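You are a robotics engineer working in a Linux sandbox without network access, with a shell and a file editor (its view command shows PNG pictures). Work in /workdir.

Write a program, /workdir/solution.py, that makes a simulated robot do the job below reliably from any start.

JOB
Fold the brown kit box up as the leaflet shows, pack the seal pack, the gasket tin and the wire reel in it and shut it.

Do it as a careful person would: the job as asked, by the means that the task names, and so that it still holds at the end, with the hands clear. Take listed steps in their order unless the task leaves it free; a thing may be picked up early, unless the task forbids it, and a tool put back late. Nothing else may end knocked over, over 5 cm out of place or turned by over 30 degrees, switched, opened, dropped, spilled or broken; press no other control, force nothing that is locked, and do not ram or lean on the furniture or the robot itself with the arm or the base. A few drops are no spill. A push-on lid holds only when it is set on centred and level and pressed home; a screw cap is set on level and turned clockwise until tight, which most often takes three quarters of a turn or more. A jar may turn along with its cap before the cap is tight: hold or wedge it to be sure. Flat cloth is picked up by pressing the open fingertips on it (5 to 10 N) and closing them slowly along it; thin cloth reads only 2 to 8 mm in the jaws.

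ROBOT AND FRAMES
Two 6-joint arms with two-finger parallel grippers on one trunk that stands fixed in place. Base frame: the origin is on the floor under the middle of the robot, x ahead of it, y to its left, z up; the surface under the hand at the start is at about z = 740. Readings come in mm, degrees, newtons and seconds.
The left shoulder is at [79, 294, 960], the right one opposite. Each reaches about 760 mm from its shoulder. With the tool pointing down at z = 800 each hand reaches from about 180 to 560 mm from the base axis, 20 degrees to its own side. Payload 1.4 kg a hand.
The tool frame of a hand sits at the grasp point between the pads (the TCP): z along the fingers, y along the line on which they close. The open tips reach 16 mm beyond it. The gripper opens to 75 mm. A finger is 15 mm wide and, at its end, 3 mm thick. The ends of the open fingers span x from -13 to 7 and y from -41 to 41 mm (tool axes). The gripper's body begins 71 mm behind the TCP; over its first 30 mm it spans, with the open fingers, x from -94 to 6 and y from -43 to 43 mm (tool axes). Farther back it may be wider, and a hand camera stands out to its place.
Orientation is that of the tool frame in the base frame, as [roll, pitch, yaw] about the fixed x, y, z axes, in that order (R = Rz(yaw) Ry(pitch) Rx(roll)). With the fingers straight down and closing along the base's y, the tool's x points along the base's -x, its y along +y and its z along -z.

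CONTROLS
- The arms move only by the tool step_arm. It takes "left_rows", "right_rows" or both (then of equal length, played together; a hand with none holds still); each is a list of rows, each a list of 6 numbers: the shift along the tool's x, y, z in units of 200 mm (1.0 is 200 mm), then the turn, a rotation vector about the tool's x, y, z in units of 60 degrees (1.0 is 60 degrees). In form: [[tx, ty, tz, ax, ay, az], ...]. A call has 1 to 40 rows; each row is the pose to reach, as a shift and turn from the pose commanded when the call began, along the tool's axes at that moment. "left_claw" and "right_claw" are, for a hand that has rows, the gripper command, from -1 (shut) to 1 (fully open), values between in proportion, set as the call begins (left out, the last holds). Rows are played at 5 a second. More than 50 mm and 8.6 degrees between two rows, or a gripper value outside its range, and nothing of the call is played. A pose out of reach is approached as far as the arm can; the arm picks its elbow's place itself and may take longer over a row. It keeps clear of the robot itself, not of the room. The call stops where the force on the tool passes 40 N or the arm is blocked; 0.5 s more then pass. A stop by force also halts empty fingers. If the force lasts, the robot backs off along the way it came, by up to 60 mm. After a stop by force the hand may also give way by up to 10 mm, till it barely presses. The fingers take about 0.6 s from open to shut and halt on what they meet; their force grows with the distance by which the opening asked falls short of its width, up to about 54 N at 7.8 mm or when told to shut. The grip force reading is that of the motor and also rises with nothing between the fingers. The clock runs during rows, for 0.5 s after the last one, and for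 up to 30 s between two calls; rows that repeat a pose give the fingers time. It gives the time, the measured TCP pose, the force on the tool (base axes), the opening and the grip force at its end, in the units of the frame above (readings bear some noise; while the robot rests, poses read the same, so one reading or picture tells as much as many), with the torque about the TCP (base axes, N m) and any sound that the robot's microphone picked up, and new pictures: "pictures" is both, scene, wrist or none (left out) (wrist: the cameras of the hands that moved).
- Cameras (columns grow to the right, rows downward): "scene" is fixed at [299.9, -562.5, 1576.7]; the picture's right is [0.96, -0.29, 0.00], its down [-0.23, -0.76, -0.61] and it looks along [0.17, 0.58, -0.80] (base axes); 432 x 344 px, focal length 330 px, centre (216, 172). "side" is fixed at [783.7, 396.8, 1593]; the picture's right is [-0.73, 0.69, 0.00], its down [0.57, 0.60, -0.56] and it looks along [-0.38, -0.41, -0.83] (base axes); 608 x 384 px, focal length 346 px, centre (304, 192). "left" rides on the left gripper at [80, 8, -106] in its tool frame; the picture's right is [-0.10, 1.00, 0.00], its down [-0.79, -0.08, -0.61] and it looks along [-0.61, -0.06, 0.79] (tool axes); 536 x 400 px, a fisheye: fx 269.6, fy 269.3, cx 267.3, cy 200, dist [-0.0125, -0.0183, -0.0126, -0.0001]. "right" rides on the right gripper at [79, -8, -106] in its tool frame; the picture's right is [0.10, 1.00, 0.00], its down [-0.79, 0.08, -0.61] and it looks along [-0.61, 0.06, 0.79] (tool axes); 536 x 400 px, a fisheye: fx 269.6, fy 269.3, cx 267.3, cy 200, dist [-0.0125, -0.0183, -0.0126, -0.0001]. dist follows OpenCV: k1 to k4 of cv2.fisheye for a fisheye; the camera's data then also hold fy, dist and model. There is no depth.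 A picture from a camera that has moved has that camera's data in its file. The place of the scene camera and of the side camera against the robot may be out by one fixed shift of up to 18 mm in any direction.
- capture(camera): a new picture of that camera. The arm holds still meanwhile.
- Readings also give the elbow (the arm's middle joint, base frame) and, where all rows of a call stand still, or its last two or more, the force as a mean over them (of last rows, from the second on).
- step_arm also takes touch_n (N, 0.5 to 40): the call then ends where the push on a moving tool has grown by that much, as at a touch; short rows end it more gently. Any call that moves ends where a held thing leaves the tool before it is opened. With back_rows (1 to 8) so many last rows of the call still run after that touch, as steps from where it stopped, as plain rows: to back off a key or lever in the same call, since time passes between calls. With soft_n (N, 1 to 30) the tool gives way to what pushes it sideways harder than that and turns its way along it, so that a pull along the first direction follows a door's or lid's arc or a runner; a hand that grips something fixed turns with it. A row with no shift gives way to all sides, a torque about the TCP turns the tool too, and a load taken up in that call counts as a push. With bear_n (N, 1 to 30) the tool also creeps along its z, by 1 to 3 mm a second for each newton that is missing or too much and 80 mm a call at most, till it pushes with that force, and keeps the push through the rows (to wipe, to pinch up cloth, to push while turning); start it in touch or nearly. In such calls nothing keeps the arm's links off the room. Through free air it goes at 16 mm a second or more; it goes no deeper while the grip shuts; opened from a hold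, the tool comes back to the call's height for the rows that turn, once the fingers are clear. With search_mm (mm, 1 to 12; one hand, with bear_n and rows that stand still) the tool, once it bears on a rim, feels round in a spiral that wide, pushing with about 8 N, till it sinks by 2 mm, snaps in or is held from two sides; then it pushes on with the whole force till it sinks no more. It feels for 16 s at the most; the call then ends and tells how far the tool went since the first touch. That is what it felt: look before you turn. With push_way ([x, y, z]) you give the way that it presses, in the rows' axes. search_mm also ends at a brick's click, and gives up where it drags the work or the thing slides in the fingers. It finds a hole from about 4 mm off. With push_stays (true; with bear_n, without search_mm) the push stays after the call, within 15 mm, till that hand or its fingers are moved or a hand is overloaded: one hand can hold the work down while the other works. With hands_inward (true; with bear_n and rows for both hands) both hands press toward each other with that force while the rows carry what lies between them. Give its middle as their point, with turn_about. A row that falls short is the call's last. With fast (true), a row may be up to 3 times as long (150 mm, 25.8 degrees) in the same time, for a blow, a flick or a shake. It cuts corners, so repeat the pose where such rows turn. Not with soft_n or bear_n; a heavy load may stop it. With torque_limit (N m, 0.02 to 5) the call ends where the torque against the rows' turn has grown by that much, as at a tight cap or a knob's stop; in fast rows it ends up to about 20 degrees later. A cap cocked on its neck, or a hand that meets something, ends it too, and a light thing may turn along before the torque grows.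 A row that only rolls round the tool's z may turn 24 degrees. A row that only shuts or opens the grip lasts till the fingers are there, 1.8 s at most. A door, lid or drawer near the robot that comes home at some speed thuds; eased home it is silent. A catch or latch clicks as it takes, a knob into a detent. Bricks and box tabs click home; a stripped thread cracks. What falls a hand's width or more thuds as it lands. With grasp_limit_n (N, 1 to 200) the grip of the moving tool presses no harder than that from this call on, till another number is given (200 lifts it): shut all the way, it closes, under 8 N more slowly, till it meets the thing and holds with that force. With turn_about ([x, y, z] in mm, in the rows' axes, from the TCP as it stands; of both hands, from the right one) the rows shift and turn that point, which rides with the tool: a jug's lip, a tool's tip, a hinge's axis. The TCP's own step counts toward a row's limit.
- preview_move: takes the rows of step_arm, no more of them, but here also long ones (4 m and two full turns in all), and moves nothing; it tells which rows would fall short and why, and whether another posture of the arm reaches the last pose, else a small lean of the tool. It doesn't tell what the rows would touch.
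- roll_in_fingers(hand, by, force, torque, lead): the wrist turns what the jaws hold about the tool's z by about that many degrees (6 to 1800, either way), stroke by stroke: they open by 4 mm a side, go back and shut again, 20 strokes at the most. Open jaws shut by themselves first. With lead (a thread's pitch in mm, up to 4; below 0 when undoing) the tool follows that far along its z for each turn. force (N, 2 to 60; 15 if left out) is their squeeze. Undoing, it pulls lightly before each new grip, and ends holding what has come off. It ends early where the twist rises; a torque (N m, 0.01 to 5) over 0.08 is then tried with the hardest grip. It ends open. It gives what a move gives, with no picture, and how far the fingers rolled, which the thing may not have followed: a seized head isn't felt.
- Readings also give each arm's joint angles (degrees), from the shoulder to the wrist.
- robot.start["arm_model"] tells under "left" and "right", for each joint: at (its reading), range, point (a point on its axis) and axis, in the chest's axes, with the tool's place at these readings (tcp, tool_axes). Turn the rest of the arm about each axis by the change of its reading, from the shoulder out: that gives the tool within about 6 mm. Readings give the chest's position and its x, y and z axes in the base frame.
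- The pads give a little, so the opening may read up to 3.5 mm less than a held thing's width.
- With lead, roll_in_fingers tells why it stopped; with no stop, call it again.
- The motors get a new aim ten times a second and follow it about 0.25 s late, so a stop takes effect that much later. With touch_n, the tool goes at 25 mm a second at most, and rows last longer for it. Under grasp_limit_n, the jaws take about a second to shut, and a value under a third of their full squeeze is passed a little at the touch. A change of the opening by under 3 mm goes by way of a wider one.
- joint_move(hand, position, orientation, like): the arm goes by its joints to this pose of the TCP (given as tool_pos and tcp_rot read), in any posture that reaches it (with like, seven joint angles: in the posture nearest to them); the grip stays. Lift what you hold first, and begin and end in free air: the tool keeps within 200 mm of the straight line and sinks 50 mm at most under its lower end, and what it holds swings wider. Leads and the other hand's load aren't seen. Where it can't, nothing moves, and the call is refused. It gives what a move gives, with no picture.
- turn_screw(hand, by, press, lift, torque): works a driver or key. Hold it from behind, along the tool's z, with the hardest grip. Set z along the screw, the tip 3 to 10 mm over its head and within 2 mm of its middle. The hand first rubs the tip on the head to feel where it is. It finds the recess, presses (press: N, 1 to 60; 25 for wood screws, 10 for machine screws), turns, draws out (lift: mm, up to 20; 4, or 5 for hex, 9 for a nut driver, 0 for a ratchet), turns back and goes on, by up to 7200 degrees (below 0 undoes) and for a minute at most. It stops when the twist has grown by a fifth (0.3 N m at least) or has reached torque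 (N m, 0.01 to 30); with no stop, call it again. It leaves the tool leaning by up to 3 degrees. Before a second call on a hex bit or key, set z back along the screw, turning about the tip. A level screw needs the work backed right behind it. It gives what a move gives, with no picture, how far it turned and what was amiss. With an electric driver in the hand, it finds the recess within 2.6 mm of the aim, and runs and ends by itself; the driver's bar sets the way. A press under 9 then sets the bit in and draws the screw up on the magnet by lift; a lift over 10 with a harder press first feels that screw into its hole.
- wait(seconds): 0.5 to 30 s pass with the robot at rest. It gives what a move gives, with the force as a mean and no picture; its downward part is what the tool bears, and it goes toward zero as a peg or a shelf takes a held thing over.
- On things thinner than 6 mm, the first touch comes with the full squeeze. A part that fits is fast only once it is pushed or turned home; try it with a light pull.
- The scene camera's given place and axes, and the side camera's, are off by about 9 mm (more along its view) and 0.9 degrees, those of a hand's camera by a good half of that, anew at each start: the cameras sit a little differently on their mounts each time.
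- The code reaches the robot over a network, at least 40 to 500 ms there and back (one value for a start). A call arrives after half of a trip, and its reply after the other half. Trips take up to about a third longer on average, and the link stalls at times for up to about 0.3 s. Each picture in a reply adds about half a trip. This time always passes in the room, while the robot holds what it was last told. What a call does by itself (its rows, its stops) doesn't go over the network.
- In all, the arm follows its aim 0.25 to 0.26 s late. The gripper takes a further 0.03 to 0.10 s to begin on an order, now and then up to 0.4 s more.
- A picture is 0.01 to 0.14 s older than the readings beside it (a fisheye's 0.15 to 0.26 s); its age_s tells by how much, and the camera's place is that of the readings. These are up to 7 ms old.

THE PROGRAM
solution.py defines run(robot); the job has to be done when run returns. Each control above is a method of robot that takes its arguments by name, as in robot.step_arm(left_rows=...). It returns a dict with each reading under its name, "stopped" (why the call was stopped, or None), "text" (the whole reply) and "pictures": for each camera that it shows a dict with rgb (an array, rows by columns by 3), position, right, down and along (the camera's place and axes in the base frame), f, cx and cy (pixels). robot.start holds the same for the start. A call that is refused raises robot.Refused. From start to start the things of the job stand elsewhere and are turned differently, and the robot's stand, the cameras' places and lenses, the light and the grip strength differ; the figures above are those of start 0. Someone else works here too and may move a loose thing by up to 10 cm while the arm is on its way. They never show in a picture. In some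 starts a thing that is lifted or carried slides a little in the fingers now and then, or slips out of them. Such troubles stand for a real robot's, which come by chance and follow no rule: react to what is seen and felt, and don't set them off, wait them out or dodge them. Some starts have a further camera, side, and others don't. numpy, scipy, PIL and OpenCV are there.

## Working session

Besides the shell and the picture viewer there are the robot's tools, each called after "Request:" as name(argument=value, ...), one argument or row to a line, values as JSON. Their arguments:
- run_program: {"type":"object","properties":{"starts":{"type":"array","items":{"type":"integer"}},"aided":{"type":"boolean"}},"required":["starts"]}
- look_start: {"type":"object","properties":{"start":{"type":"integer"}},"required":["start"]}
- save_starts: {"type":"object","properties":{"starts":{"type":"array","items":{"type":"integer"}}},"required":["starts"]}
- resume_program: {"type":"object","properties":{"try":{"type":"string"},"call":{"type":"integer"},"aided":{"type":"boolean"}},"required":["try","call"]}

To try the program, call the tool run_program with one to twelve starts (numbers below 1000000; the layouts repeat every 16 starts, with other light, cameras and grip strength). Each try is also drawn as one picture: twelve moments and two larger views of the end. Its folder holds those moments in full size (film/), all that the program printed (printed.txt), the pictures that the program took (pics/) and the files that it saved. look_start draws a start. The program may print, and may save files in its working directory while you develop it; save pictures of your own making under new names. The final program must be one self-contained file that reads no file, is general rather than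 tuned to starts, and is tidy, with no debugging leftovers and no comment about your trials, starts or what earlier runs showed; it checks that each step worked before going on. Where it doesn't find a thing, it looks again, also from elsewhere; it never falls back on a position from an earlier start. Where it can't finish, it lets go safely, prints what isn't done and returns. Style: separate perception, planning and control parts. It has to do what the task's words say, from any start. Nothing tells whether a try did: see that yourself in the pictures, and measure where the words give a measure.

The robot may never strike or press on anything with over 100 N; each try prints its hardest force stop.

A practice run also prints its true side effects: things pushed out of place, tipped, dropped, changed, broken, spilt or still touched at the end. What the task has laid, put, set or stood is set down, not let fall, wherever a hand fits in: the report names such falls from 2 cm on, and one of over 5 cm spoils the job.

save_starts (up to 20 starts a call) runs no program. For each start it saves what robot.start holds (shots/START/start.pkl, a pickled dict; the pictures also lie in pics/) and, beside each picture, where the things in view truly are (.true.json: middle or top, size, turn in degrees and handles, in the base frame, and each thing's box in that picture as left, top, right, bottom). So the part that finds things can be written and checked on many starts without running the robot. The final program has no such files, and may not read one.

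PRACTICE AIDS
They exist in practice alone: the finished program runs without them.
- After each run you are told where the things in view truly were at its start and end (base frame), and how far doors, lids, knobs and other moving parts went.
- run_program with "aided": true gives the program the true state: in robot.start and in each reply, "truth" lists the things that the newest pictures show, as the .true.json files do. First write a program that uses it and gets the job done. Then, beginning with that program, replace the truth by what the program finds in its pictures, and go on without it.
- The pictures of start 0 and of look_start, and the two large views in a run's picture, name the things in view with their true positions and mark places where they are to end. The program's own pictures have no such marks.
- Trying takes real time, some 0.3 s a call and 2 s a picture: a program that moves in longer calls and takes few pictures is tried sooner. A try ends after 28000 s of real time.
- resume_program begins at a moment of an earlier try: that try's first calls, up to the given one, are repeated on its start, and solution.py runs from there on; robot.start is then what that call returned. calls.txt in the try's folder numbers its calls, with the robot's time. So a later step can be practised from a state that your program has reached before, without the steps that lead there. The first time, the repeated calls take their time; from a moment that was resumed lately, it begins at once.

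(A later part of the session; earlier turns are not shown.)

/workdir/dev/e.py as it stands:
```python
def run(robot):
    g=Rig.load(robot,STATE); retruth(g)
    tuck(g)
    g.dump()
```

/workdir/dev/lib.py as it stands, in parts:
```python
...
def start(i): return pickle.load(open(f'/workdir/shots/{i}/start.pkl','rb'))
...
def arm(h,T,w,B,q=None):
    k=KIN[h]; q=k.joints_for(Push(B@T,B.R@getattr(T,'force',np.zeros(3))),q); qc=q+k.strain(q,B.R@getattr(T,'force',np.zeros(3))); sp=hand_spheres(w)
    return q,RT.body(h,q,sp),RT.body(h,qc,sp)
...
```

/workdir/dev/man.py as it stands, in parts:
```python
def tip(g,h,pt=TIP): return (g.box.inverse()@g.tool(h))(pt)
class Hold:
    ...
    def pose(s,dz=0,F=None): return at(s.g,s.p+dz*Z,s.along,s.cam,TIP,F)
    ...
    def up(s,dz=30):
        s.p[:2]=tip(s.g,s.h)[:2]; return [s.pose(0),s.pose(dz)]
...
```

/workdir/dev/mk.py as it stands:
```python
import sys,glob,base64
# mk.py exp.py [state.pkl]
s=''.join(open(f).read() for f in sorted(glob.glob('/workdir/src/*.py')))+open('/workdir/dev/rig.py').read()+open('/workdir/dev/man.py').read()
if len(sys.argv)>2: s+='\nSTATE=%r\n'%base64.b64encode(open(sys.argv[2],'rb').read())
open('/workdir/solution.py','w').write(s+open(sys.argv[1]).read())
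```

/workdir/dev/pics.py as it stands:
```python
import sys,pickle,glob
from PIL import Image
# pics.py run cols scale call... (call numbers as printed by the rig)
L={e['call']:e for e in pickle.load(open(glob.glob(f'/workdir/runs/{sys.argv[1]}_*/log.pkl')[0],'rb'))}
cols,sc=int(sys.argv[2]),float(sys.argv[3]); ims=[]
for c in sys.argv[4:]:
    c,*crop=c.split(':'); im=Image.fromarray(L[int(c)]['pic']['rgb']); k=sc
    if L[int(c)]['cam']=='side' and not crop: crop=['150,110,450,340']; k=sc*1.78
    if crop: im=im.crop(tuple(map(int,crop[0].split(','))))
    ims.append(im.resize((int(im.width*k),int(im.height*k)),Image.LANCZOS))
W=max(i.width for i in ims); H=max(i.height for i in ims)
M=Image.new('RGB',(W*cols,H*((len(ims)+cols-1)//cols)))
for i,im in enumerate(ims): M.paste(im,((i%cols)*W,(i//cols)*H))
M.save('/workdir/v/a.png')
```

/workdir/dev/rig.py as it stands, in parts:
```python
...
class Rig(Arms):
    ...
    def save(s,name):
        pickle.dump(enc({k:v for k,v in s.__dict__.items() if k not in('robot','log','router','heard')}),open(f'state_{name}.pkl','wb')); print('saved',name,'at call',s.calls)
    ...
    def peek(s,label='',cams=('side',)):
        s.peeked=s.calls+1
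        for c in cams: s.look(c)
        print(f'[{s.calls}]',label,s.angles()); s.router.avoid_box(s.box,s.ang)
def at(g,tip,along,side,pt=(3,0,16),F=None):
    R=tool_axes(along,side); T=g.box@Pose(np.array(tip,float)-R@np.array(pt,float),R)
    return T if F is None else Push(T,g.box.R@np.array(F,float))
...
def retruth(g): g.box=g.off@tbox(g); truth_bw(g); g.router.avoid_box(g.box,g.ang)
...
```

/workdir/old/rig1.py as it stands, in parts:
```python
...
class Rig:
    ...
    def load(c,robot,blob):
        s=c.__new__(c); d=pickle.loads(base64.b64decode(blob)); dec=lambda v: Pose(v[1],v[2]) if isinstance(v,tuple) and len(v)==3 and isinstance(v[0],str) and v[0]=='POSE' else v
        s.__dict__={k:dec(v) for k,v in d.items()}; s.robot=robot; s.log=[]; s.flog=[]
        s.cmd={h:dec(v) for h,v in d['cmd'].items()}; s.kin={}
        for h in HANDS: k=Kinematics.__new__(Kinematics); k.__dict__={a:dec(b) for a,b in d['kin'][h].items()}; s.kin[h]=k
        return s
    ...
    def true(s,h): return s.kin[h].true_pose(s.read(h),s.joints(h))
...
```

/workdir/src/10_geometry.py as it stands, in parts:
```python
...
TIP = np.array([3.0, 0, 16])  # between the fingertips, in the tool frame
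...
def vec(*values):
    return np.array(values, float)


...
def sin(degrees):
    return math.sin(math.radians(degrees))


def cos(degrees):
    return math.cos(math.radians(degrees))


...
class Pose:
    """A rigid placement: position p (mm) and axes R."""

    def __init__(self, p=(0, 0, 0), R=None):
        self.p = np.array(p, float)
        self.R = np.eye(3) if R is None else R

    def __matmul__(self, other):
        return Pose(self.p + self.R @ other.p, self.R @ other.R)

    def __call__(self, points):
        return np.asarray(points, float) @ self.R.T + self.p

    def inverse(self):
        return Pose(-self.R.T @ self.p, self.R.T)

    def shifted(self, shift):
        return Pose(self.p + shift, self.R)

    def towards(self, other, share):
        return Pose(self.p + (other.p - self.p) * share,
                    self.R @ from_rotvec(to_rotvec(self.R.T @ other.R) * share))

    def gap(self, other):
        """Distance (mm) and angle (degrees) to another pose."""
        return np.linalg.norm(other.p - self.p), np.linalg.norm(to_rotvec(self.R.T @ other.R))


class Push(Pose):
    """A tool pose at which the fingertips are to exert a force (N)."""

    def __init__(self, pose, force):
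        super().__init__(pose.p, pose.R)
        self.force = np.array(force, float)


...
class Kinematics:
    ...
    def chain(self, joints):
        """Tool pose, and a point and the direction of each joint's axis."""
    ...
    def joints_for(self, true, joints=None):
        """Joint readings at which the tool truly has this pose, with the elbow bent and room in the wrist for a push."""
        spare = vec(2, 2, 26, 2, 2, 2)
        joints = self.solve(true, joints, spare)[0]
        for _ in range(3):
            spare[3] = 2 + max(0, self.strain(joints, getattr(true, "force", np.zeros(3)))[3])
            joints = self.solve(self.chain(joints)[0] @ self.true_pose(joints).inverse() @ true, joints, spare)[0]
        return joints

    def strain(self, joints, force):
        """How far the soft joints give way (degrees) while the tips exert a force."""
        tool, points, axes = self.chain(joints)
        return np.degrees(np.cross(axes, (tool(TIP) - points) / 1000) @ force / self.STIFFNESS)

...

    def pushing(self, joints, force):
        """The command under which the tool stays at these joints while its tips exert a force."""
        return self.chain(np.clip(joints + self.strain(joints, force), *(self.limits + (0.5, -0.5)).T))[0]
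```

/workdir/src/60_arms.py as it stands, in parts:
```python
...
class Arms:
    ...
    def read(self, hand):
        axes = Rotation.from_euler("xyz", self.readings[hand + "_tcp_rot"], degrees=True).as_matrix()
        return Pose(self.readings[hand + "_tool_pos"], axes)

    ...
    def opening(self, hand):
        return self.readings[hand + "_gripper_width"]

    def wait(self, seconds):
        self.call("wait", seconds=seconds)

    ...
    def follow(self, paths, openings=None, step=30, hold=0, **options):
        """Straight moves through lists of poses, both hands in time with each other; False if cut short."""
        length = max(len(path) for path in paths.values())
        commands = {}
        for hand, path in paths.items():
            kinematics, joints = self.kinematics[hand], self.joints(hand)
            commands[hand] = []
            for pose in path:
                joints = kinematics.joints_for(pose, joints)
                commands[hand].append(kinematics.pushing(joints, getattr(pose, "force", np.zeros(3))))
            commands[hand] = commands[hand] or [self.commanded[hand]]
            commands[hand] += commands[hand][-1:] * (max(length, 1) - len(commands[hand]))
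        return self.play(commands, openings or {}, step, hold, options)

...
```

Request:
resume_program(
  try="050_start12",
  call=404,
  aided=true,
)

```text
start 12: the program ran to its end; ended at 716 s after 34 calls; force stops 0; side effects: none; picture: runs/051_start12/film.png
truly, at the start (base frame, mm): brown kit box middle [424.0, 27.0, 741.0], turned -175.0 degrees; seal pack middle [353.0, 302.0, 750.0], turned 137.0 degrees; brown kit box inside top [425.0, 25.0, 743.0], turned -175.0 degrees; gasket tin middle [560.0, 323.0, 749.0], turned 17.0 degrees; wire reel middle [328.0, -395.0, 749.0], turned -145.0 degrees; brown kit box right back ear middle [322.0, -88.0, 741.0], turned to 0.0 degrees (shut 90.0, open 0.0); brown kit box right side middle [314.0, 18.0, 741.0], turned to 0.0 degrees (shut 90.0, open 0.0); diaphragm middle [370.0, 575.0, 751.0], turned -90.0 degrees; brown kit box right lid wing middle [341.0, -191.0, 741.0], turned to 0.0 degrees (shut 90.0, open 0.0); scrap tray middle [430.0, 435.0, 752.0], turned -90.0 degrees; brown kit box back wall middle [433.0, -79.0, 741.0], turned to -0.0 degrees (shut 90.0, open 0.0); ring nut middle [325.0, 670.0, 748.0], turned -90.0 degrees; brown kit box right front ear middle [305.0, 125.0, 741.0], turned to -0.0 degrees (shut 90.0, open 0.0); brown kit box lid middle [441.0, -180.0, 741.0], turned to 0.0 degrees (shut 90.0, open 0.0); brown kit box front wall middle [416.0, 133.0, 741.0], turned to -0.0 degrees (shut 90.0, open 0.0); torn diaphragm middle [500.0, 575.0, 751.0], turned -90.0 degrees
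truly, at the end (base frame, mm): brown kit box middle [426.0, 71.0, 741.0], turned 177.0 degrees; seal pack middle [353.0, 302.0, 750.0], turned 137.0 degrees; gasket tin middle [560.0, 323.0, 749.0], turned 17.0 degrees; wire reel middle [328.0, -395.0, 749.0], turned -145.0 degrees; brown kit box lid middle [422.0, -21.0, 854.0], turned to 52.4 degrees (shut 90.0, open 0.0); brown kit box wall top middle [429.0, 150.0, 791.0], turned to 83.3 degrees (shut 90.0, open 0.0); brown kit box front wall middle [430.0, 153.0, 766.0], turned to 89.5 degrees (shut 90.0, open 0.0); brown kit box inner wall middle [429.0, 146.0, 767.0], turned to 95.8 degrees (shut 90.0, open 0.0); brown kit box right front ear middle [372.0, 152.0, 767.0], turned to 89.6 degrees (shut 90.0, open 0.0); brown kit box lid flap middle [423.0, 15.0, 940.0], turned to 40.3 degrees (shut 90.0, open 0.0); brown kit box left lid wing middle [505.0, -6.0, 853.0], turned to 87.6 degrees (shut 90.0, open 0.0); brown kit box right lid wing middle [341.0, 2.0, 853.0], turned to 90.9 degrees (shut 90.0, open 0.0); brown kit box back wall middle [422.0, -25.0, 761.0], turned to 52.2 degrees (shut 90.0, open 0.0); brown kit box left back ear middle [482.0, -10.0, 766.0], turned to 88.4 degrees (shut 90.0, open 0.0); brown kit box right back ear middle [363.0, -5.0, 766.0], turned to 89.1 degrees (shut 90.0, open 0.0); brown kit box right side middle [339.0, 75.0, 766.0], turned to 89.0 degrees (shut 90.0, open 0.0)
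truly, parts that move: brown kit box right back ear turns from 90 (shut) to 0 (open) degrees: 0 at the start, 0 to 91.8 on the way, 89.1 at the end; brown kit box right side turns from 90 (shut) to 0 (open) degrees: 0 at the start, 0 to 89 on the way, 89 at the end; brown kit box right lid wing turns from 90 (shut) to 0 (open) degrees: 0 at the start, 0 to 91.1 on the way, 90.9 at the end; brown kit box back wall turns from 90 (shut) to 0 (open) degrees: -0 at the start, -0 to 90.6 on the way, 52.2 at the end; brown kit box right front ear turns from 90 (shut) to 0 (open) degrees: -0 at the start, -0 to 89.6 on the way, 89.6 at the end; brown kit box lid turns from 90 (shut) to 0 (open) degrees: 0 at the start, 0 to 87 on the way, 52.4 at the end; brown kit box front wall turns from 90 (shut) to 0 (open) degrees: -0 at the start, -0 to 89.7 on the way, 89.5 at the end; brown kit box inner wall turns from 90 (shut) to 0 (open) degrees: 95.7 at the start, 95.7 to 95.8 on the way, 95.8 at the end
[409] ready  box426,48,-1
l tip[ 1.3 84.4 92.5] F[-2.1 -0.8 -0.2] r tip[ -2.3 -84.   30.1] F[-1.4 -1.3  3.9] [411] 110 LID=70 box426,48,-1
l tip[ 0.2 75.8 87.4] F[0.3 1.6 0.3] r tip[ -3.2 -82.1  30.2] F[-0.9 -2.8  2. ] [413] 100 LID=73 FL=62 box426,49,-1
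l tip[ 0.4 70.3 83.3] F[-1.1  2.7  1.1] r tip[ -3.5 -83.1  29.8] F[-0.6 -1.6  1.2] [415] 91 BW=87 LID=80 FL=61 box426,49,-1
l tip[ 0.5 65.3 80.4] F[-0.   6.1  2.4] r tip[ -3.7 -82.5  29.7] F[ 0.8 -5.7  1.6] [417] 83 nBE=89 fBE=89 LID=82 FL=53 box426,48,-1
l tip[ 0.2 67.5 72.6] F[-2.1  5.6  2.2] r tip[ -3.7 -83.2  30.4] F[-0.5 -5.1  1.8] [419] 83 BW=89 FL=51 box426,47,-1
l tip[ 0.8 70.2 63.1] F[0.7 3.7 1.2] r tip[ -3.6 -82.9  30.8] F[-2.8 -4.9  1.6] [421] 83 LID=85 FL=49 box426,47,-1
saved d at call 421
[424] down nBE=91 fBE=91 BW=91 FL=46 box425,48,-1
  # 425 ['stopped in row 2 (left hand): the held thing left the tool; the commanded pose is now the measured one']
[428] down LID=87 FL=30 box426,47,-1
[431] left off FL=26 box426,47,-1
[434] off nBE=89 fBE=88 BW=52 LID=52 FL=40 box426,71,-3
[438] wait  box426,71,-3
```

```bash
cd /workdir; python3 dev/pics.py 051 4 0.75 409 411 413 415 417 419 421 424
```

```text
(no output)
```

View /workdir/v/a.png

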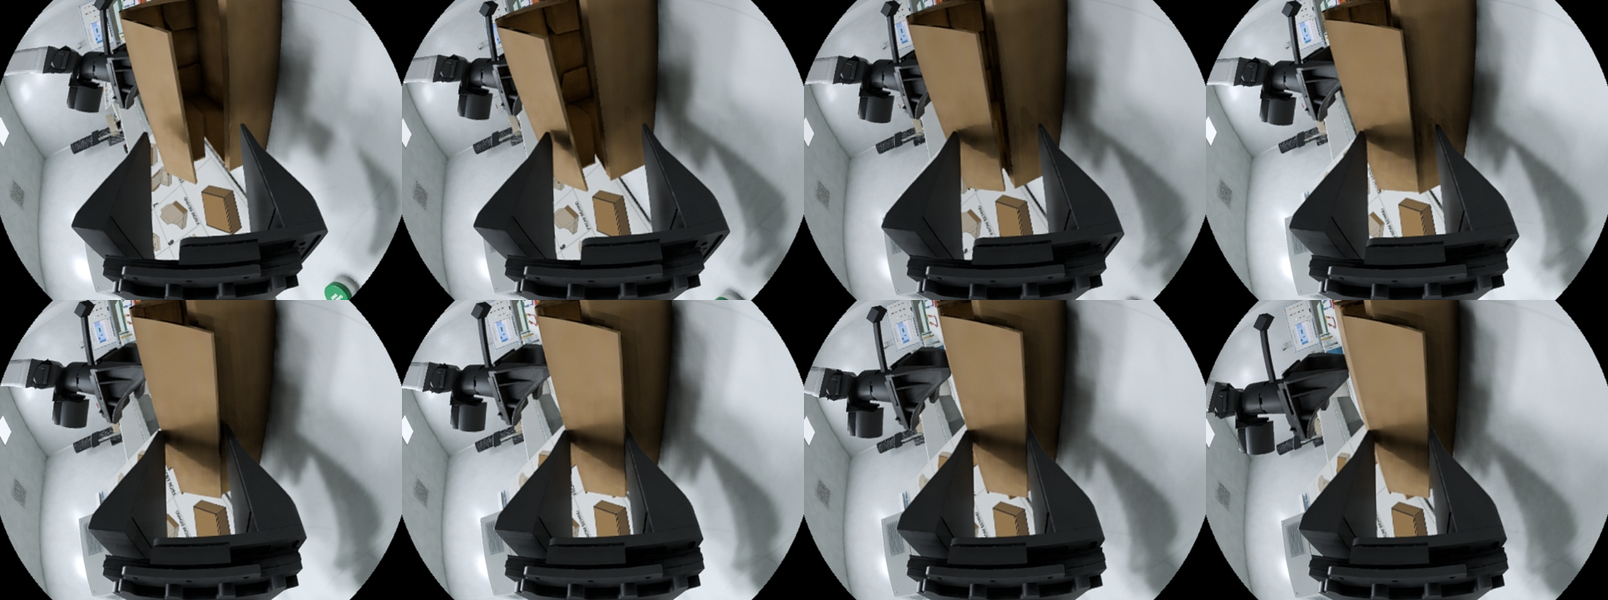

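```bash
cd /workdir; cat >> dev/man.py <<'E'
def tuck2(g):
    w=42; cams=('side','left'); pt=(3,-3,16)
    P=lambda t,F,v=-84: at(g,(0,v,32),(.15,sin(t),-cos(t)),(-1,0,0),(3,-w/2,16),(0,)+F)
    L=lambda v,z,F=None,t=18: at(g,(0,v,z),(.1,-sin(t),-cos(t)),(-1,0,0),pt,F and (0,)+F)
    st=lambda: print(g.st('left',pt),g.st('right',(3,-w/2,16)),end=' ')
    g.follow({'right':[P(47,(0,-3.5))]},step=8)
    H=Hold(g,'left',(0,86),(.08,-.55,-1),(-1,0,0),14); H.p[2]=0
    g.follow({'left':[H.pose(0),H.pose(10).shifted(15*Y),L(115,58)]},step=25,hold=1); g.peek('ready',cams)
    for v,f,t,n in ((92,2,47,3.5),(80,4,47,3.5),(70,4,47,3.5),(65,4.5,46,4)):
        g.follow({'left':[L(v,58,(-f,0))],'right':[P(t,(f,-n))]},step=8); st(); g.peek(v,('left',))
    g.save('d')
    for v,z,f,t,n in ((67,55,4,40,7),(69,54,3,33,10),(76,56,1,26,10)):
        g.follow({'left':[L(v,z,(-f,0))],'right':[P(t,(f,-n))]},step=8); st(); g.peek(v,('left',))
    g.follow({'left':[L(95,65),L(95,100)],'right':[P(22,(0,-10))]},step=12); g.peek('left off',cams); retruth(g)
    g.follow({'left':[L(50,95),L(50,55),L(50,52,(0,-5))]},step=12); st(); g.peek('pressed',cams)
    g.follow({'right':[P(22,(0,0),-87),P(22,(0,0),-92).shifted(30*Z),P(22,(0,0),-120).shifted(90*Z)]},step=12)
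    g.follow({'left':[L(50,52),L(50,90)]},step=12); g.peek('off',cams)
    g.wait(15); g.peek('wait',cams+('right',))
E
sed -i 's/tuck(g)/tuck2(g)/' dev/e.py; python3 dev/mk.py dev/e.py runs/050_start12/state_c.pkl
```

```text
(no output)
```

Request:
resume_program(
  try="050_start12",
  call=404,
  aided=true,
)

```text
start 12: the program ran to its end; ended at 715 s after 32 calls; force stops 0; side effects: kit box lid is still touched; picture: runs/052_start12/film.png
truly, at the start (base frame, mm): brown kit box middle [424.0, 27.0, 741.0], turned -175.0 degrees; seal pack middle [353.0, 302.0, 750.0], turned 137.0 degrees; brown kit box inside top [425.0, 25.0, 743.0], turned -175.0 degrees; gasket tin middle [560.0, 323.0, 749.0], turned 17.0 degrees; wire reel middle [328.0, -395.0, 749.0], turned -145.0 degrees; brown kit box right back ear middle [322.0, -88.0, 741.0], turned to 0.0 degrees (shut 90.0, open 0.0); brown kit box right side middle [314.0, 18.0, 741.0], turned to 0.0 degrees (shut 90.0, open 0.0); diaphragm middle [370.0, 575.0, 751.0], turned -90.0 degrees; brown kit box right lid wing middle [341.0, -191.0, 741.0], turned to 0.0 degrees (shut 90.0, open 0.0); scrap tray middle [430.0, 435.0, 752.0], turned -90.0 degrees; brown kit box back wall middle [433.0, -79.0, 741.0], turned to -0.0 degrees (shut 90.0, open 0.0); ring nut middle [325.0, 670.0, 748.0], turned -90.0 degrees; brown kit box right front ear middle [305.0, 125.0, 741.0], turned to -0.0 degrees (shut 90.0, open 0.0); brown kit box lid middle [441.0, -180.0, 741.0], turned to 0.0 degrees (shut 90.0, open 0.0); brown kit box front wall middle [416.0, 133.0, 741.0], turned to -0.0 degrees (shut 90.0, open 0.0); torn diaphragm middle [500.0, 575.0, 751.0], turned -90.0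 degrees
truly, at the end (base frame, mm): brown kit box middle [427.0, 55.0, 741.0], turned -179.0 degrees; seal pack middle [353.0, 302.0, 750.0], turned 137.0 degrees; brown kit box inside top [427.0, 54.0, 743.0], turned -179.0 degrees; gasket tin middle [560.0, 323.0, 749.0], turned 17.0 degrees; wire reel middle [328.0, -395.0, 749.0], turned -145.0 degrees; brown kit box lid middle [428.0, -17.0, 857.0], turned to 47.4 degrees (shut 90.0, open 0.0); brown kit box wall top middle [425.0, 134.0, 791.0], turned to 83.4 degrees (shut 90.0, open 0.0); brown kit box inner wall middle [425.0, 130.0, 767.0], turned to 95.7 degrees (shut 90.0, open 0.0); brown kit box front wall middle [425.0, 137.0, 766.0], turned to 89.4 degrees (shut 90.0, open 0.0); brown kit box lid flap middle [427.0, 32.0, 928.0], turned to 64.2 degrees (shut 90.0, open 0.0); brown kit box right front ear middle [367.0, 133.0, 767.0], turned to 89.6 degrees (shut 90.0, open 0.0); brown kit box right lid wing middle [346.0, 0.0, 852.0], turned to 91.0 degrees (shut 90.0, open 0.0); brown kit box left lid wing middle [511.0, 3.0, 852.0], turned to 87.5 degrees (shut 90.0, open 0.0); brown kit box back wall middle [429.0, -36.0, 764.0], turned to 65.2 degrees (shut 90.0, open 0.0); brown kit box right back ear middle [369.0, -24.0, 767.0], turned to 89.1 degrees (shut 90.0, open 0.0); brown kit box left side middle [514.0, 57.0, 766.0], turned to 88.9 degrees (shut 90.0, open 0.0)
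truly, parts that move: brown kit box right back ear turns from 90 (shut) to 0 (open) degrees: 0 at the start, 0 to 91.5 on the way, 89.1 at the end; brown kit box right side turns from 90 (shut) to 0 (open) degrees: 0 at the start, 0 to 88.9 on the way, 88.9 at the end; brown kit box right lid wing turns from 90 (shut) to 0 (open) degrees: 0 at the start, 0 to 91.1 on the way, 91 at the end; brown kit box back wall turns from 90 (shut) to 0 (open) degrees: -0 at the start, -0 to 90.6 on the way, 65.2 at the end; brown kit box right front ear turns from 90 (shut) to 0 (open) degrees: -0 at the start, -0 to 89.6 on the way, 89.6 at the end; brown kit box lid turns from 90 (shut) to 0 (open) degrees: 0 at the start, 0 to 74.5 on the way, 47.4 at the end; brown kit box front wall turns from 90 (shut) to 0 (open) degrees: -0 at the start, -0 to 89.5 on the way, 89.4 at the end; brown kit box inner wall turns from 90 (shut) to 0 (open) degrees: 95.7 at the start, 95.7 to 95.7 on the way, 95.7 at the end
[408] ready LID=67 FL=51 box426,48,-1
l tip[ 0.3 89.7 60.4] F[-0.1  1.3  1.4] r tip[ -2.9 -83.6  31.7] F[-0.5 -3.1  3.9] [410] 92 LID=69 FL=58 box426,49,-1
l tip[ 0.1 72.5 62. ] F[ 1.1  2.9 -1.2] r tip[ -2.6 -81.2  34.3] F[ 1.2 -3.4  3.8] [412] 80 LID=64 FL=88 box426,51,-1
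l tip[-0.1 63.  61.4] F[-1.   3.1 -0.2] r tip[ -2.6 -81.   34.4] F[ 0.2 -4.5  5.1] [414] 70 LID=62 FL=102 box426,52,-1
l tip[ 0.2 56.1 61.9] F[ 0.3  2.5 -0.5] r tip[ -2.6 -80.1  34.9] F[ 0.2 -4.6  4. ] [416] 65 FL=113 box426,53,-1
saved d at call 416
l tip[ 0.1 58.8 58.7] F[-1.7  3.8  0.2] r tip[ -2.4 -79.8  35.3] F[ 0.4 -3.6  7.8] [418] 67 FL=116 box426,57,-1
l tip[ 0.4 63.4 55. ] F[ 0.7  1.3 -1.3] r tip[ -2.9 -82.3  37.8] F[ 0.5 -4.2 11.8] [420] 69 LID=64 FL=112 box427,57,-1
l tip[ 1.  76.4 52. ] F[0.2 0.8 0.1] r tip[ -3.  -84.5  41.6] F[-0.7 -5.2 13.8] [422] 76 LID=66 FL=97 box427,57,-1
[425] left off LID=64 FL=41 box427,64,0
l tip[-0.1 64.1 45.6] F[1.4 1.2 2.4] r tip[ -4.7 -98.9  42.4] F[-1.5 -2.1 12.7] [428] pressed BW=86 LID=74 FL=98 box427,64,0
[432] off nBE=89 fBE=89 BW=65 LID=48 FL=64 box427,55,1
[436] wait  box427,55,1
```

```bash
cd /workdir; python3 dev/pics.py 052 4 0.75 408 410 412 416 418 420 422 425 407 424 427 428
```

```text
(no output)
```

View /workdir/v/a.png

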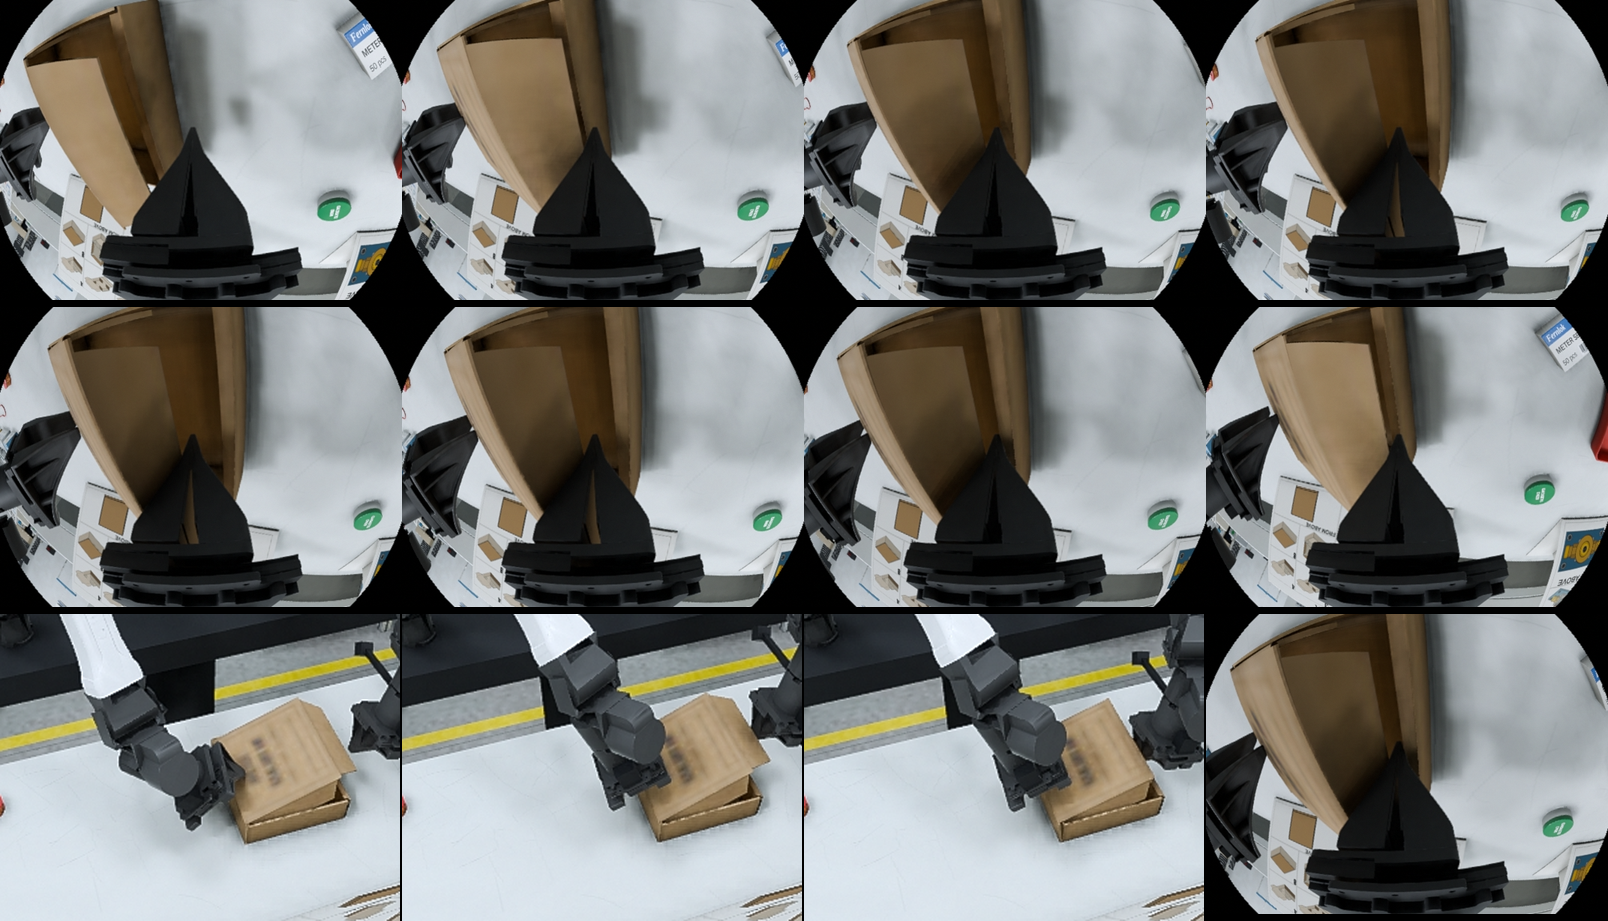

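```bash
cd /workdir; python3 - <<'E'
s=open('src/10_geometry.py').read()
s=s.replace('''    """A tool pose at which the fingertips are to exert a force (N)."""

    def __init__(self, pose, force):
        super().__init__(pose.p, pose.R)
        self.force = np.array(force, float)
''','''    """A tool pose at which a point of the fingers is to exert a force (N)."""

    def __init__(self, pose, force, point=TIP):
        super().__init__(pose.p, pose.R)
        self.force = np.array(force, float)
        self.point = point
''')
s=s.replace('''    """A rigid placement: position p (mm) and axes R."""
''','''    """A rigid placement: position p (mm) and axes R."""

    force, point = np.zeros(3), TIP
''')
s=s.replace('self.strain(joints, getattr(true, "force", np.zeros(3)))[3]','self.strain(joints, true)[3]')
s=s.replace('''    def strain(self, joints, force):
        """How far the soft joints give way (degrees) while the tips exert a force."""
        tool, points, axes = self.chain(joints)
        return np.degrees(np.cross(axes, (tool(TIP) - points) / 1000) @ force / self.STIFFNESS)''','''    def strain(self, joints, push):
        """How far the soft joints give way (degrees) during a push."""
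        tool, points, axes = self.chain(joints)
        return np.degrees(np.cross(axes, (tool(push.point) - points) / 1000) @ push.force / self.STIFFNESS)''')
s=s.replace('''    def pushing(self, joints, force):
        """The command under which the tool stays at these joints while its tips exert a force."""
        return self.chain(np.clip(joints + self.strain(joints, force)''','''    def pushing(self, joints, push):
        """The command under which the tool stays at these joints during a push."""
        return self.chain(np.clip(joints + self.strain(joints, push)''')
open('src/10_geometry.py','w').write(s)
s=open('src/60_arms.py').read()
s=s.replace('kinematics.pushing(joints, getattr(pose, "force", np.zeros(3)))','kinematics.pushing(joints, pose)')
open('src/60_arms.py','w').write(s)
s=open('dev/lib.py').read()
s=s.replace("q=k.joints_for(Push(B@T,B.R@getattr(T,'force',np.zeros(3))),q); qc=q+k.strain(q,B.R@getattr(T,'force',np.zeros(3)))","P=Push(B@T,B.R@T.force,T.point); q=k.joints_for(P,q); qc=q+k.strain(q,P)")
open('dev/lib.py','w').write(s)
E
cat >> dev/man.py <<'E'
def tuck3(g):
    cams=('side','left'); pt=(3,-3,16)
    def P(e,w,F,v=-83):
        t=e+math.degrees(math.asin((1.5+18.4*cos(e))/(w+3)))
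        return Push(at(g,(0,v,32),(.15*cos(t)+.05,sin(t),-cos(t)),(-1,0,0),(3,-w/2,16)),g.box.R@vec(0,*F),vec(3,w/2,16))
    L=lambda v,z,F=None,t=17: at(g,(0,v,z),(.1,-sin(t),-cos(t)),(-1,0,0),pt,F and (0,)+F)
    def st():
        w=g.opening('right'); lo,up=tip(g,'right',(3,-w/2,16)),tip(g,'right',(3,w/2+2,16)); l=tip(g,'left',pt)
        print('L',l,'R',lo,'gap %.0f eps %.0f'%(l[1]-lo[1],math.degrees(math.atan2(up[2]-52,up[1]-lo[1]-1.5))),vec(*g.readings['right_contact_force'])[1:],end=' ')
    for w in (52,62,72): g.follow({'right':[P(22,w,(2,-2))]},{'right':w},step=12)
    g.follow({'right':[P(20,w,(0,-1.5))]},step=8,hold=1); st(); g.peek('wide',cams)
    H=Hold(g,'left',(0,86),(.08,-.55,-1),(-1,0,0),14); H.p[2]=0
    g.follow({'left':[H.pose(0),H.pose(10).shifted(15*Y),L(115,58)]},step=25,hold=1); st(); g.peek('ready',('left',))
    for v,f,n in ((85,2.5,2),(67,3,3)):
        g.follow({'left':[L(v,57,(-f,0))],'right':[P(20,w,(f-.5,-n))]},step=6); st(); g.peek(v,('left',))
    g.save('d')
    for v,f,e,n in ((67,3,15,7),(68,3,11,11),(72,2,6,12)):
        g.follow({'left':[L(v,57,(-f,0))],'right':[P(e,w,(f-.5,-n))]},step=4); st(); g.peek(v,('left',))
    g.follow({'left':[L(90,62),L(100,80)],'right':[P(3,w,(0,-10))]},step=12); st(); g.peek('left off',cams); retruth(g)
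    g.follow({'right':[P(0,w,(0,-10))]},step=6,hold=3); st(); g.peek('pressed',cams)
    g.follow({'right':[P(0,w,(0,0),-86),P(0,w,(0,0),-92).shifted(30*Z),P(0,w,(0,0),-120).shifted(90*Z)]},step=12); g.peek('off',cams)
    g.wait(15); g.peek('wait',cams+('right',))
E
sed -i 's/tuck2(g)/tuck3(g)/' dev/e.py; python3 dev/mk.py dev/e.py runs/050_start12/state_c.pkl
```

```text
(no output)
```

Request:
resume_program(
  try="050_start12",
  call=404,
  aided=true,
)

```text
start 12: the program ran to its end; ended at 716 s after 31 calls; force stops 0; side effects: none; picture: runs/053_start12/film.png
truly, at the start (base frame, mm): brown kit box middle [424.0, 27.0, 741.0], turned -175.0 degrees; seal pack middle [353.0, 302.0, 750.0], turned 137.0 degrees; brown kit box inside top [425.0, 25.0, 743.0], turned -175.0 degrees; gasket tin middle [560.0, 323.0, 749.0], turned 17.0 degrees; wire reel middle [328.0, -395.0, 749.0], turned -145.0 degrees; brown kit box right back ear middle [322.0, -88.0, 741.0], turned to 0.0 degrees (shut 90.0, open 0.0); brown kit box right side middle [314.0, 18.0, 741.0], turned to 0.0 degrees (shut 90.0, open 0.0); diaphragm middle [370.0, 575.0, 751.0], turned -90.0 degrees; brown kit box right lid wing middle [341.0, -191.0, 741.0], turned to 0.0 degrees (shut 90.0, open 0.0); scrap tray middle [430.0, 435.0, 752.0], turned -90.0 degrees; brown kit box back wall middle [433.0, -79.0, 741.0], turned to -0.0 degrees (shut 90.0, open 0.0); ring nut middle [325.0, 670.0, 748.0], turned -90.0 degrees; brown kit box right front ear middle [305.0, 125.0, 741.0], turned to -0.0 degrees (shut 90.0, open 0.0); brown kit box lid middle [441.0, -180.0, 741.0], turned to 0.0 degrees (shut 90.0, open 0.0); brown kit box front wall middle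 [416.0, 133.0, 741.0], turned to -0.0 degrees (shut 90.0, open 0.0); torn diaphragm middle [500.0, 575.0, 751.0], turned -90.0 degrees
truly, at the end (base frame, mm): brown kit box middle [422.0, 84.0, 741.0], turned 180.0 degrees; seal pack middle [353.0, 302.0, 750.0], turned 137.0 degrees; gasket tin middle [560.0, 323.0, 749.0], turned 17.0 degrees; wire reel middle [328.0, -395.0, 749.0], turned -145.0 degrees; brown kit box wall top middle [422.0, 163.0, 791.0], turned to 83.6 degrees (shut 90.0, open 0.0); brown kit box inner wall middle [422.0, 159.0, 767.0], turned to 95.6 degrees (shut 90.0, open 0.0); brown kit box front wall middle [422.0, 166.0, 766.0], turned to 89.4 degrees (shut 90.0, open 0.0); brown kit box lid flap middle [422.0, 154.0, 764.0], turned to 85.3 degrees (shut 90.0, open 0.0); brown kit box lid middle [422.0, 77.0, 787.0], turned to 94.5 degrees (shut 90.0, open 0.0); brown kit box right front ear middle [365.0, 163.0, 766.0], turned to 89.6 degrees (shut 90.0, open 0.0); brown kit box back wall middle [421.0, 2.0, 766.0], turned to 87.9 degrees (shut 90.0, open 0.0); brown kit box left lid wing middle [504.0, 79.0, 768.0], turned to 87.9 degrees (shut 90.0, open 0.0); brown kit box left side middle [508.0, 84.0, 766.0], turned to 89.7 degrees (shut 90.0, open 0.0); brown kit box right lid wing middle [340.0, 80.0, 768.0], turned to 90.5 degrees (shut 90.0, open 0.0); brown kit box right back ear middle [362.0, 7.0, 766.0], turned to 90.7 degrees (shut 90.0, open 0.0); brown kit box right side middle [335.0, 85.0, 766.0], turned to 89.7 degrees (shut 90.0, open 0.0)
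truly, parts that move: brown kit box right back ear turns from 90 (shut) to 0 (open) degrees: 0 at the start, 0 to 92.5 on the way, 90.7 at the end; brown kit box right side turns from 90 (shut) to 0 (open) degrees: 0 at the start, 0 to 89.7 on the way, 89.7 at the end; brown kit box right lid wing turns from 90 (shut) to 0 (open) degrees: 0 at the start, 0 to 91.1 on the way, 90.5 at the end; brown kit box back wall turns from 90 (shut) to 0 (open) degrees: -0 at the start, -0 to 90.6 on the way, 87.9 at the end; brown kit box right front ear turns from 90 (shut) to 0 (open) degrees: -0 at the start, -0 to 89.6 on the way, 89.6 at the end; brown kit box lid turns from 90 (shut) to 0 (open) degrees: 0 at the start, 0 to 94.5 on the way, 94.5 at the end; brown kit box front wall turns from 90 (shut) to 0 (open) degrees: -0 at the start, -0 to 89.5 on the way, 89.4 at the end; brown kit box inner wall turns from 90 (shut) to 0 (open) degrees: 95.7 at the start, 95.6 to 95.7 on the way, 95.6 at the end
L [ 1.3 82.8  1.6] R [ -0.9 -94.   33.5] gap 177 eps 21 [-5.2  5.7] [410] wide nBE=92 fBE=93 box426,48,-1
L [ -0.5 115.8  56.2] R [ -1.4 -87.7  33.9] gap 203 eps 22 [-0.4  2.8] [412] ready  box424,56,-1
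L [-1.2 87.9 56.7] R [ -1.2 -83.1  35.5] gap 171 eps 24 [-3.8  4.8] [414] 85 LID=62 FL=77 box425,60,-1
L [-0.5 69.8 57. ] R [ -0.7 -82.9  36.3] gap 153 eps 24 [-3.3  5. ] [416] 67 LID=60 FL=105 box425,61,-1
saved d at call 416
L [-0.6 69.3 57.1] R [ -1.5 -85.7  37.5] gap 155 eps 20 [-4.4  8.5] [418] 67 LID=62 FL=108 box425,61,-1
L [-1.  71.4 53.5] R [ -1.7 -86.6  36. ] gap 158 eps 15 [-5.4 13.3] [420] 68 LID=68 FL=110 box425,61,-1
L [-1.9 78.1 50.4] R [ -1.5 -91.2  28.9] gap 169 eps 2 [-3.2 11.4] [422] 72 nBE=89 BW=87 LID=89 FL=100 box425,61,-1
L [-4.1 94.9 66.5] R [ -1.5 -80.8  33.7] gap 176 eps 5 [-0.2 10.6] [425] left off FL=101 box423,80,0 t6
L [ 0.7 67.4 69.7] R [  -2.4 -108.6   33.7] gap 176 eps -3 [-3.8 12.8] [428] pressed nS=90 nBE=91 BW=91 LID=92 FL=88 box422,74,0
[431] off BW=88 LID=94 FL=85 box422,84,0
[435] wait  box422,84,0
```

```bash
cd /workdir
sed -n 70,100p old/rig1.py; python3 - <<'E'
import pickle,json,glob
from PIL import Image
M=Image.new('RGB',(432*4,344*4))
for i in range(16):
    s=pickle.load(open(f'shots/{i}/start.pkl','rb')); M.paste(Image.fromarray(s['pictures']['scene']['rgb']),(i%4*432,i//4*344))
    T={}
    for f in glob.glob(f'shots/{i}/**/*.true.json',recursive=True):
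        d=json.load(open(f)); d=d if isinstance(d,list) else d['things']
        for t in d: T[t['name']]=t
    b=T['brown kit box']
    print(i,list(s['pictures']),b['centre'][:2],b['yaw']%360-180,[ (T[k]['centre'][:2] if k in T else None) for k in ('seal pack','gasket tin','wire reel')],s['left_tool_pos'],s['right_tool_pos'])
M.save('v/a.png')
E
```

```text
    def dump(s): pickle.dump(s.log,open('log.pkl','wb')); pickle.dump(s.flog,open('flog.pkl','wb'))
    def st(s,h,pt=(0,0,16)):
        T=s.box.inverse()@s.true(h); r=s.read(h)
        return f"{h[0]} tip{T(pt)} lag{s.box.R.T@(r.p-s.cmd[h].p)} F{s.box.R.T@np.array(s.last[h+'_contact_force'])} w{s.last[h+'_gripper_width']}"
    def angles(s):
        ab={'right side':'nS','left side':'fS','right front ear':'nFE','left front ear':'fFE','right back ear':'nBE','left back ear':'fBE','front wall':'FW','wall top':'WT','inner wall':'IW','back wall':'BW','lid':'LID','lid flap':'FL','right lid wing':'nW','left lid wing':'fW'}
        b=s.truth['brown kit box']
        return ' '.join(f"{v}={s.truth['brown kit box '+k]['now']:.0f}"+('' if s.truth['brown kit box '+k]['call']>=s.peeked else '?') for k,v in ab.items() if abs(s.truth.get('brown kit box '+k,{'now':0})['now'])>.9)+f" box{b['centre']} {b['yaw']} t{b['tilt']}"
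    def peek(s,label='',cams=('side','scene')):
        s.peeked=s.calls+1
        for c in cams: s.cap(c)
        print(f'[{s.calls}]',label,s.angles())
def calibration(g):
    b=g.truth['brown kit box']; blank=vec(b['centre'][0],b['centre'][1],(b['yaw'])%360-180); B=table_pose(*blank); views=[]
    for k,(u,v,z,lu,lv,yaw) in enumerate([(-60,130,200,.2,.1,0),(-40,90,130,.1,.6,-50),(20,90,110,.4,.5,-10),(-90,90,110,.1,.2,30),(-80,70,90,-.1,.9,-70),(-50,110,160,.1,.1,-70)]):
        tg={}
        for h,sg in (('left',1),('right',-1)):
            tg[h]=Pose(B((u,sg*v-(0 if sg>0 else 60),z)),tool_axes(B.R@vec(lu,-sg*lv,-1),B.R@turn(Z,sg*yaw)@-X))
        g.go(tg,hold=2,speed=48,spin=8.5)
        for h in HANDS: views.append((h,g.kin[h].posture(g.read(h),g.joints(h)),g.cap(h)))
    blank=calibrate(g.kin,views,blank); g.box=table_pose(*blank); print(blank)
    for h in HANDS:
        k=g.kin[h]; k.tool_in_camera=locate_tool([v[2] for v in views if v[0]==h],k.mount); print(h,k.tool_in_camera.inverse().p-k.mount.p,k.errors[18:21],k.errors[:6],k.errors[12:18])
def at(g,tip,along,side,pt=(0,0,16),F=None):
    R=tool_axes(along,side); T=g.box@Pose(np.array(tip,float)-R@np.array(pt,float),R)
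    if F is not None: T.force=g.box.R@np.array(F,float)
    return T
def retruth(g):
    """aided: follow the box by the change of its true place"""
    b=g.truth['brown kit box']; now=table_pose(b['centre'][0],b['centre'][1],b['yaw']%360-180)
    g.box=g.off@now
0 ['scene', 'right', 'left', 'side'] [478.0, 70.0] -14.0 [[410.0, 310.0], [625.0, 303.0], [470.0, -361.0]] [341.3, 200.3, 950.7] [322.7, -86.0, 950.4]
1 ['scene', 'right', 'left', 'side'] [488.0, -76.0] -4.0 [[503.0, 232.0], [624.0, 199.0], [545.0, -496.0]] [277.3, 444.3, 976.1] [303.8, -137.9, 1016.4]
2 ['scene', 'right', 'left', 'side'] [366.0, 74.0] -22.0 [[246.0, 334.0], [487.0, 304.0], [268.0, -343.0]] [302.5, 249.8, 998.7] [264.6, -59.8, 983.5]
3 ['scene', 'right', 'left', 'side'] [386.0, -195.0] -31.0 [[330.0, 199.0], [448.0, 172.0], [262.0, -565.0]] [272.7, 20.7, 953.1] [311.6, -335.8, 1017.9]
4 ['scene', 'right', 'left', 'side'] [385.0, 93.0] 11.0 [[265.0, 358.0], [521.0, 286.0], [289.0, -296.0]] [337.8, 245.1, 984.1] [273.6, -3.9, 951.8]
5 ['scene', 'right', 'left', 'side'] [474.0, -52.0] -23.0 [[512.0, 242.0], [400.0, 180.0], [448.0, -413.0]] [336.3, 513.6, 951.4] [312.9, -118.4, 950.7]
6 ['scene', 'right', 'left', 'side'] [422.0, -48.0] 13.0 [[295.0, 268.0], [499.0, 295.0], [388.0, -380.0]] [360.0, 168.0, 950.1] [349.8, -183.1, 950.3]
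7 ['scene', 'right', 'left', 'side'] [448.0, 60.0] 20.0 [[352.0, 328.0], [470.0, 310.0], [490.0, -326.0]] [315.9, 236.9, 977.6] [267.7, -55.8, 996.2]
8 ['scene', 'right', 'left', 'side'] [412.0, -82.0] 6.0 [[423.0, 163.0], [561.0, 121.0], [429.0, -482.0]] [316.3, 105.8, 951.1] [326.3, -223.4, 1007.4]
9 ['scene', 'right', 'left', 'side'] [459.0, 9.0] -8.0 [[366.0, 333.0], [537.0, 332.0], [438.0, -338.0]] [294.3, 158.9, 996.8] [260.3, -84.5, 1016.0]
10 ['scene', 'right', 'left', 'side'] [475.0, 85.0] 18.0 [[419.0, 399.0], [545.0, 319.0], [525.0, -344.0]] [340.9, 197.6, 951.0] [260.8, -77.2, 983.1]
11 ['scene', 'right', 'left', 'side'] [325.0, -53.0] 20.0 [[272.0, 235.0], [443.0, 264.0], [350.0, -468.0]] [319.4, 92.8, 950.6] [287.6, -167.9, 1013.0]
12 ['scene', 'right', 'left', 'side'] [424.0, 27.0] 5.0 [[353.0, 302.0], [560.0, 323.0], [328.0, -395.0]] [241.1, 486.5, 985.0] [264.5, -65.8, 1002.7]
13 ['scene', 'right', 'left', 'side'] [422.0, 47.0] -14.0 [[370.0, 352.0], [512.0, 305.0], [478.0, -500.0]] [243.1, 484.9, 1020.5] [325.4, -79.4, 950.5]
14 ['scene', 'right', 'left', 'side'] [472.0, -63.0] -23.0 [[557.0, 231.0], [431.0, 255.0], [315.0, -421.0]] [261.5, 76.6, 979.5] [285.1, -170.9, 1010.6]
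15 ['scene', 'right', 'left', 'side'] [343.0, 107.0] -15.0 [[313.0, 372.0], [515.0, 379.0], [254.0, -435.0]] [313.9, 238.6, 950.7] [271.5, -18.5, 950.8]
```

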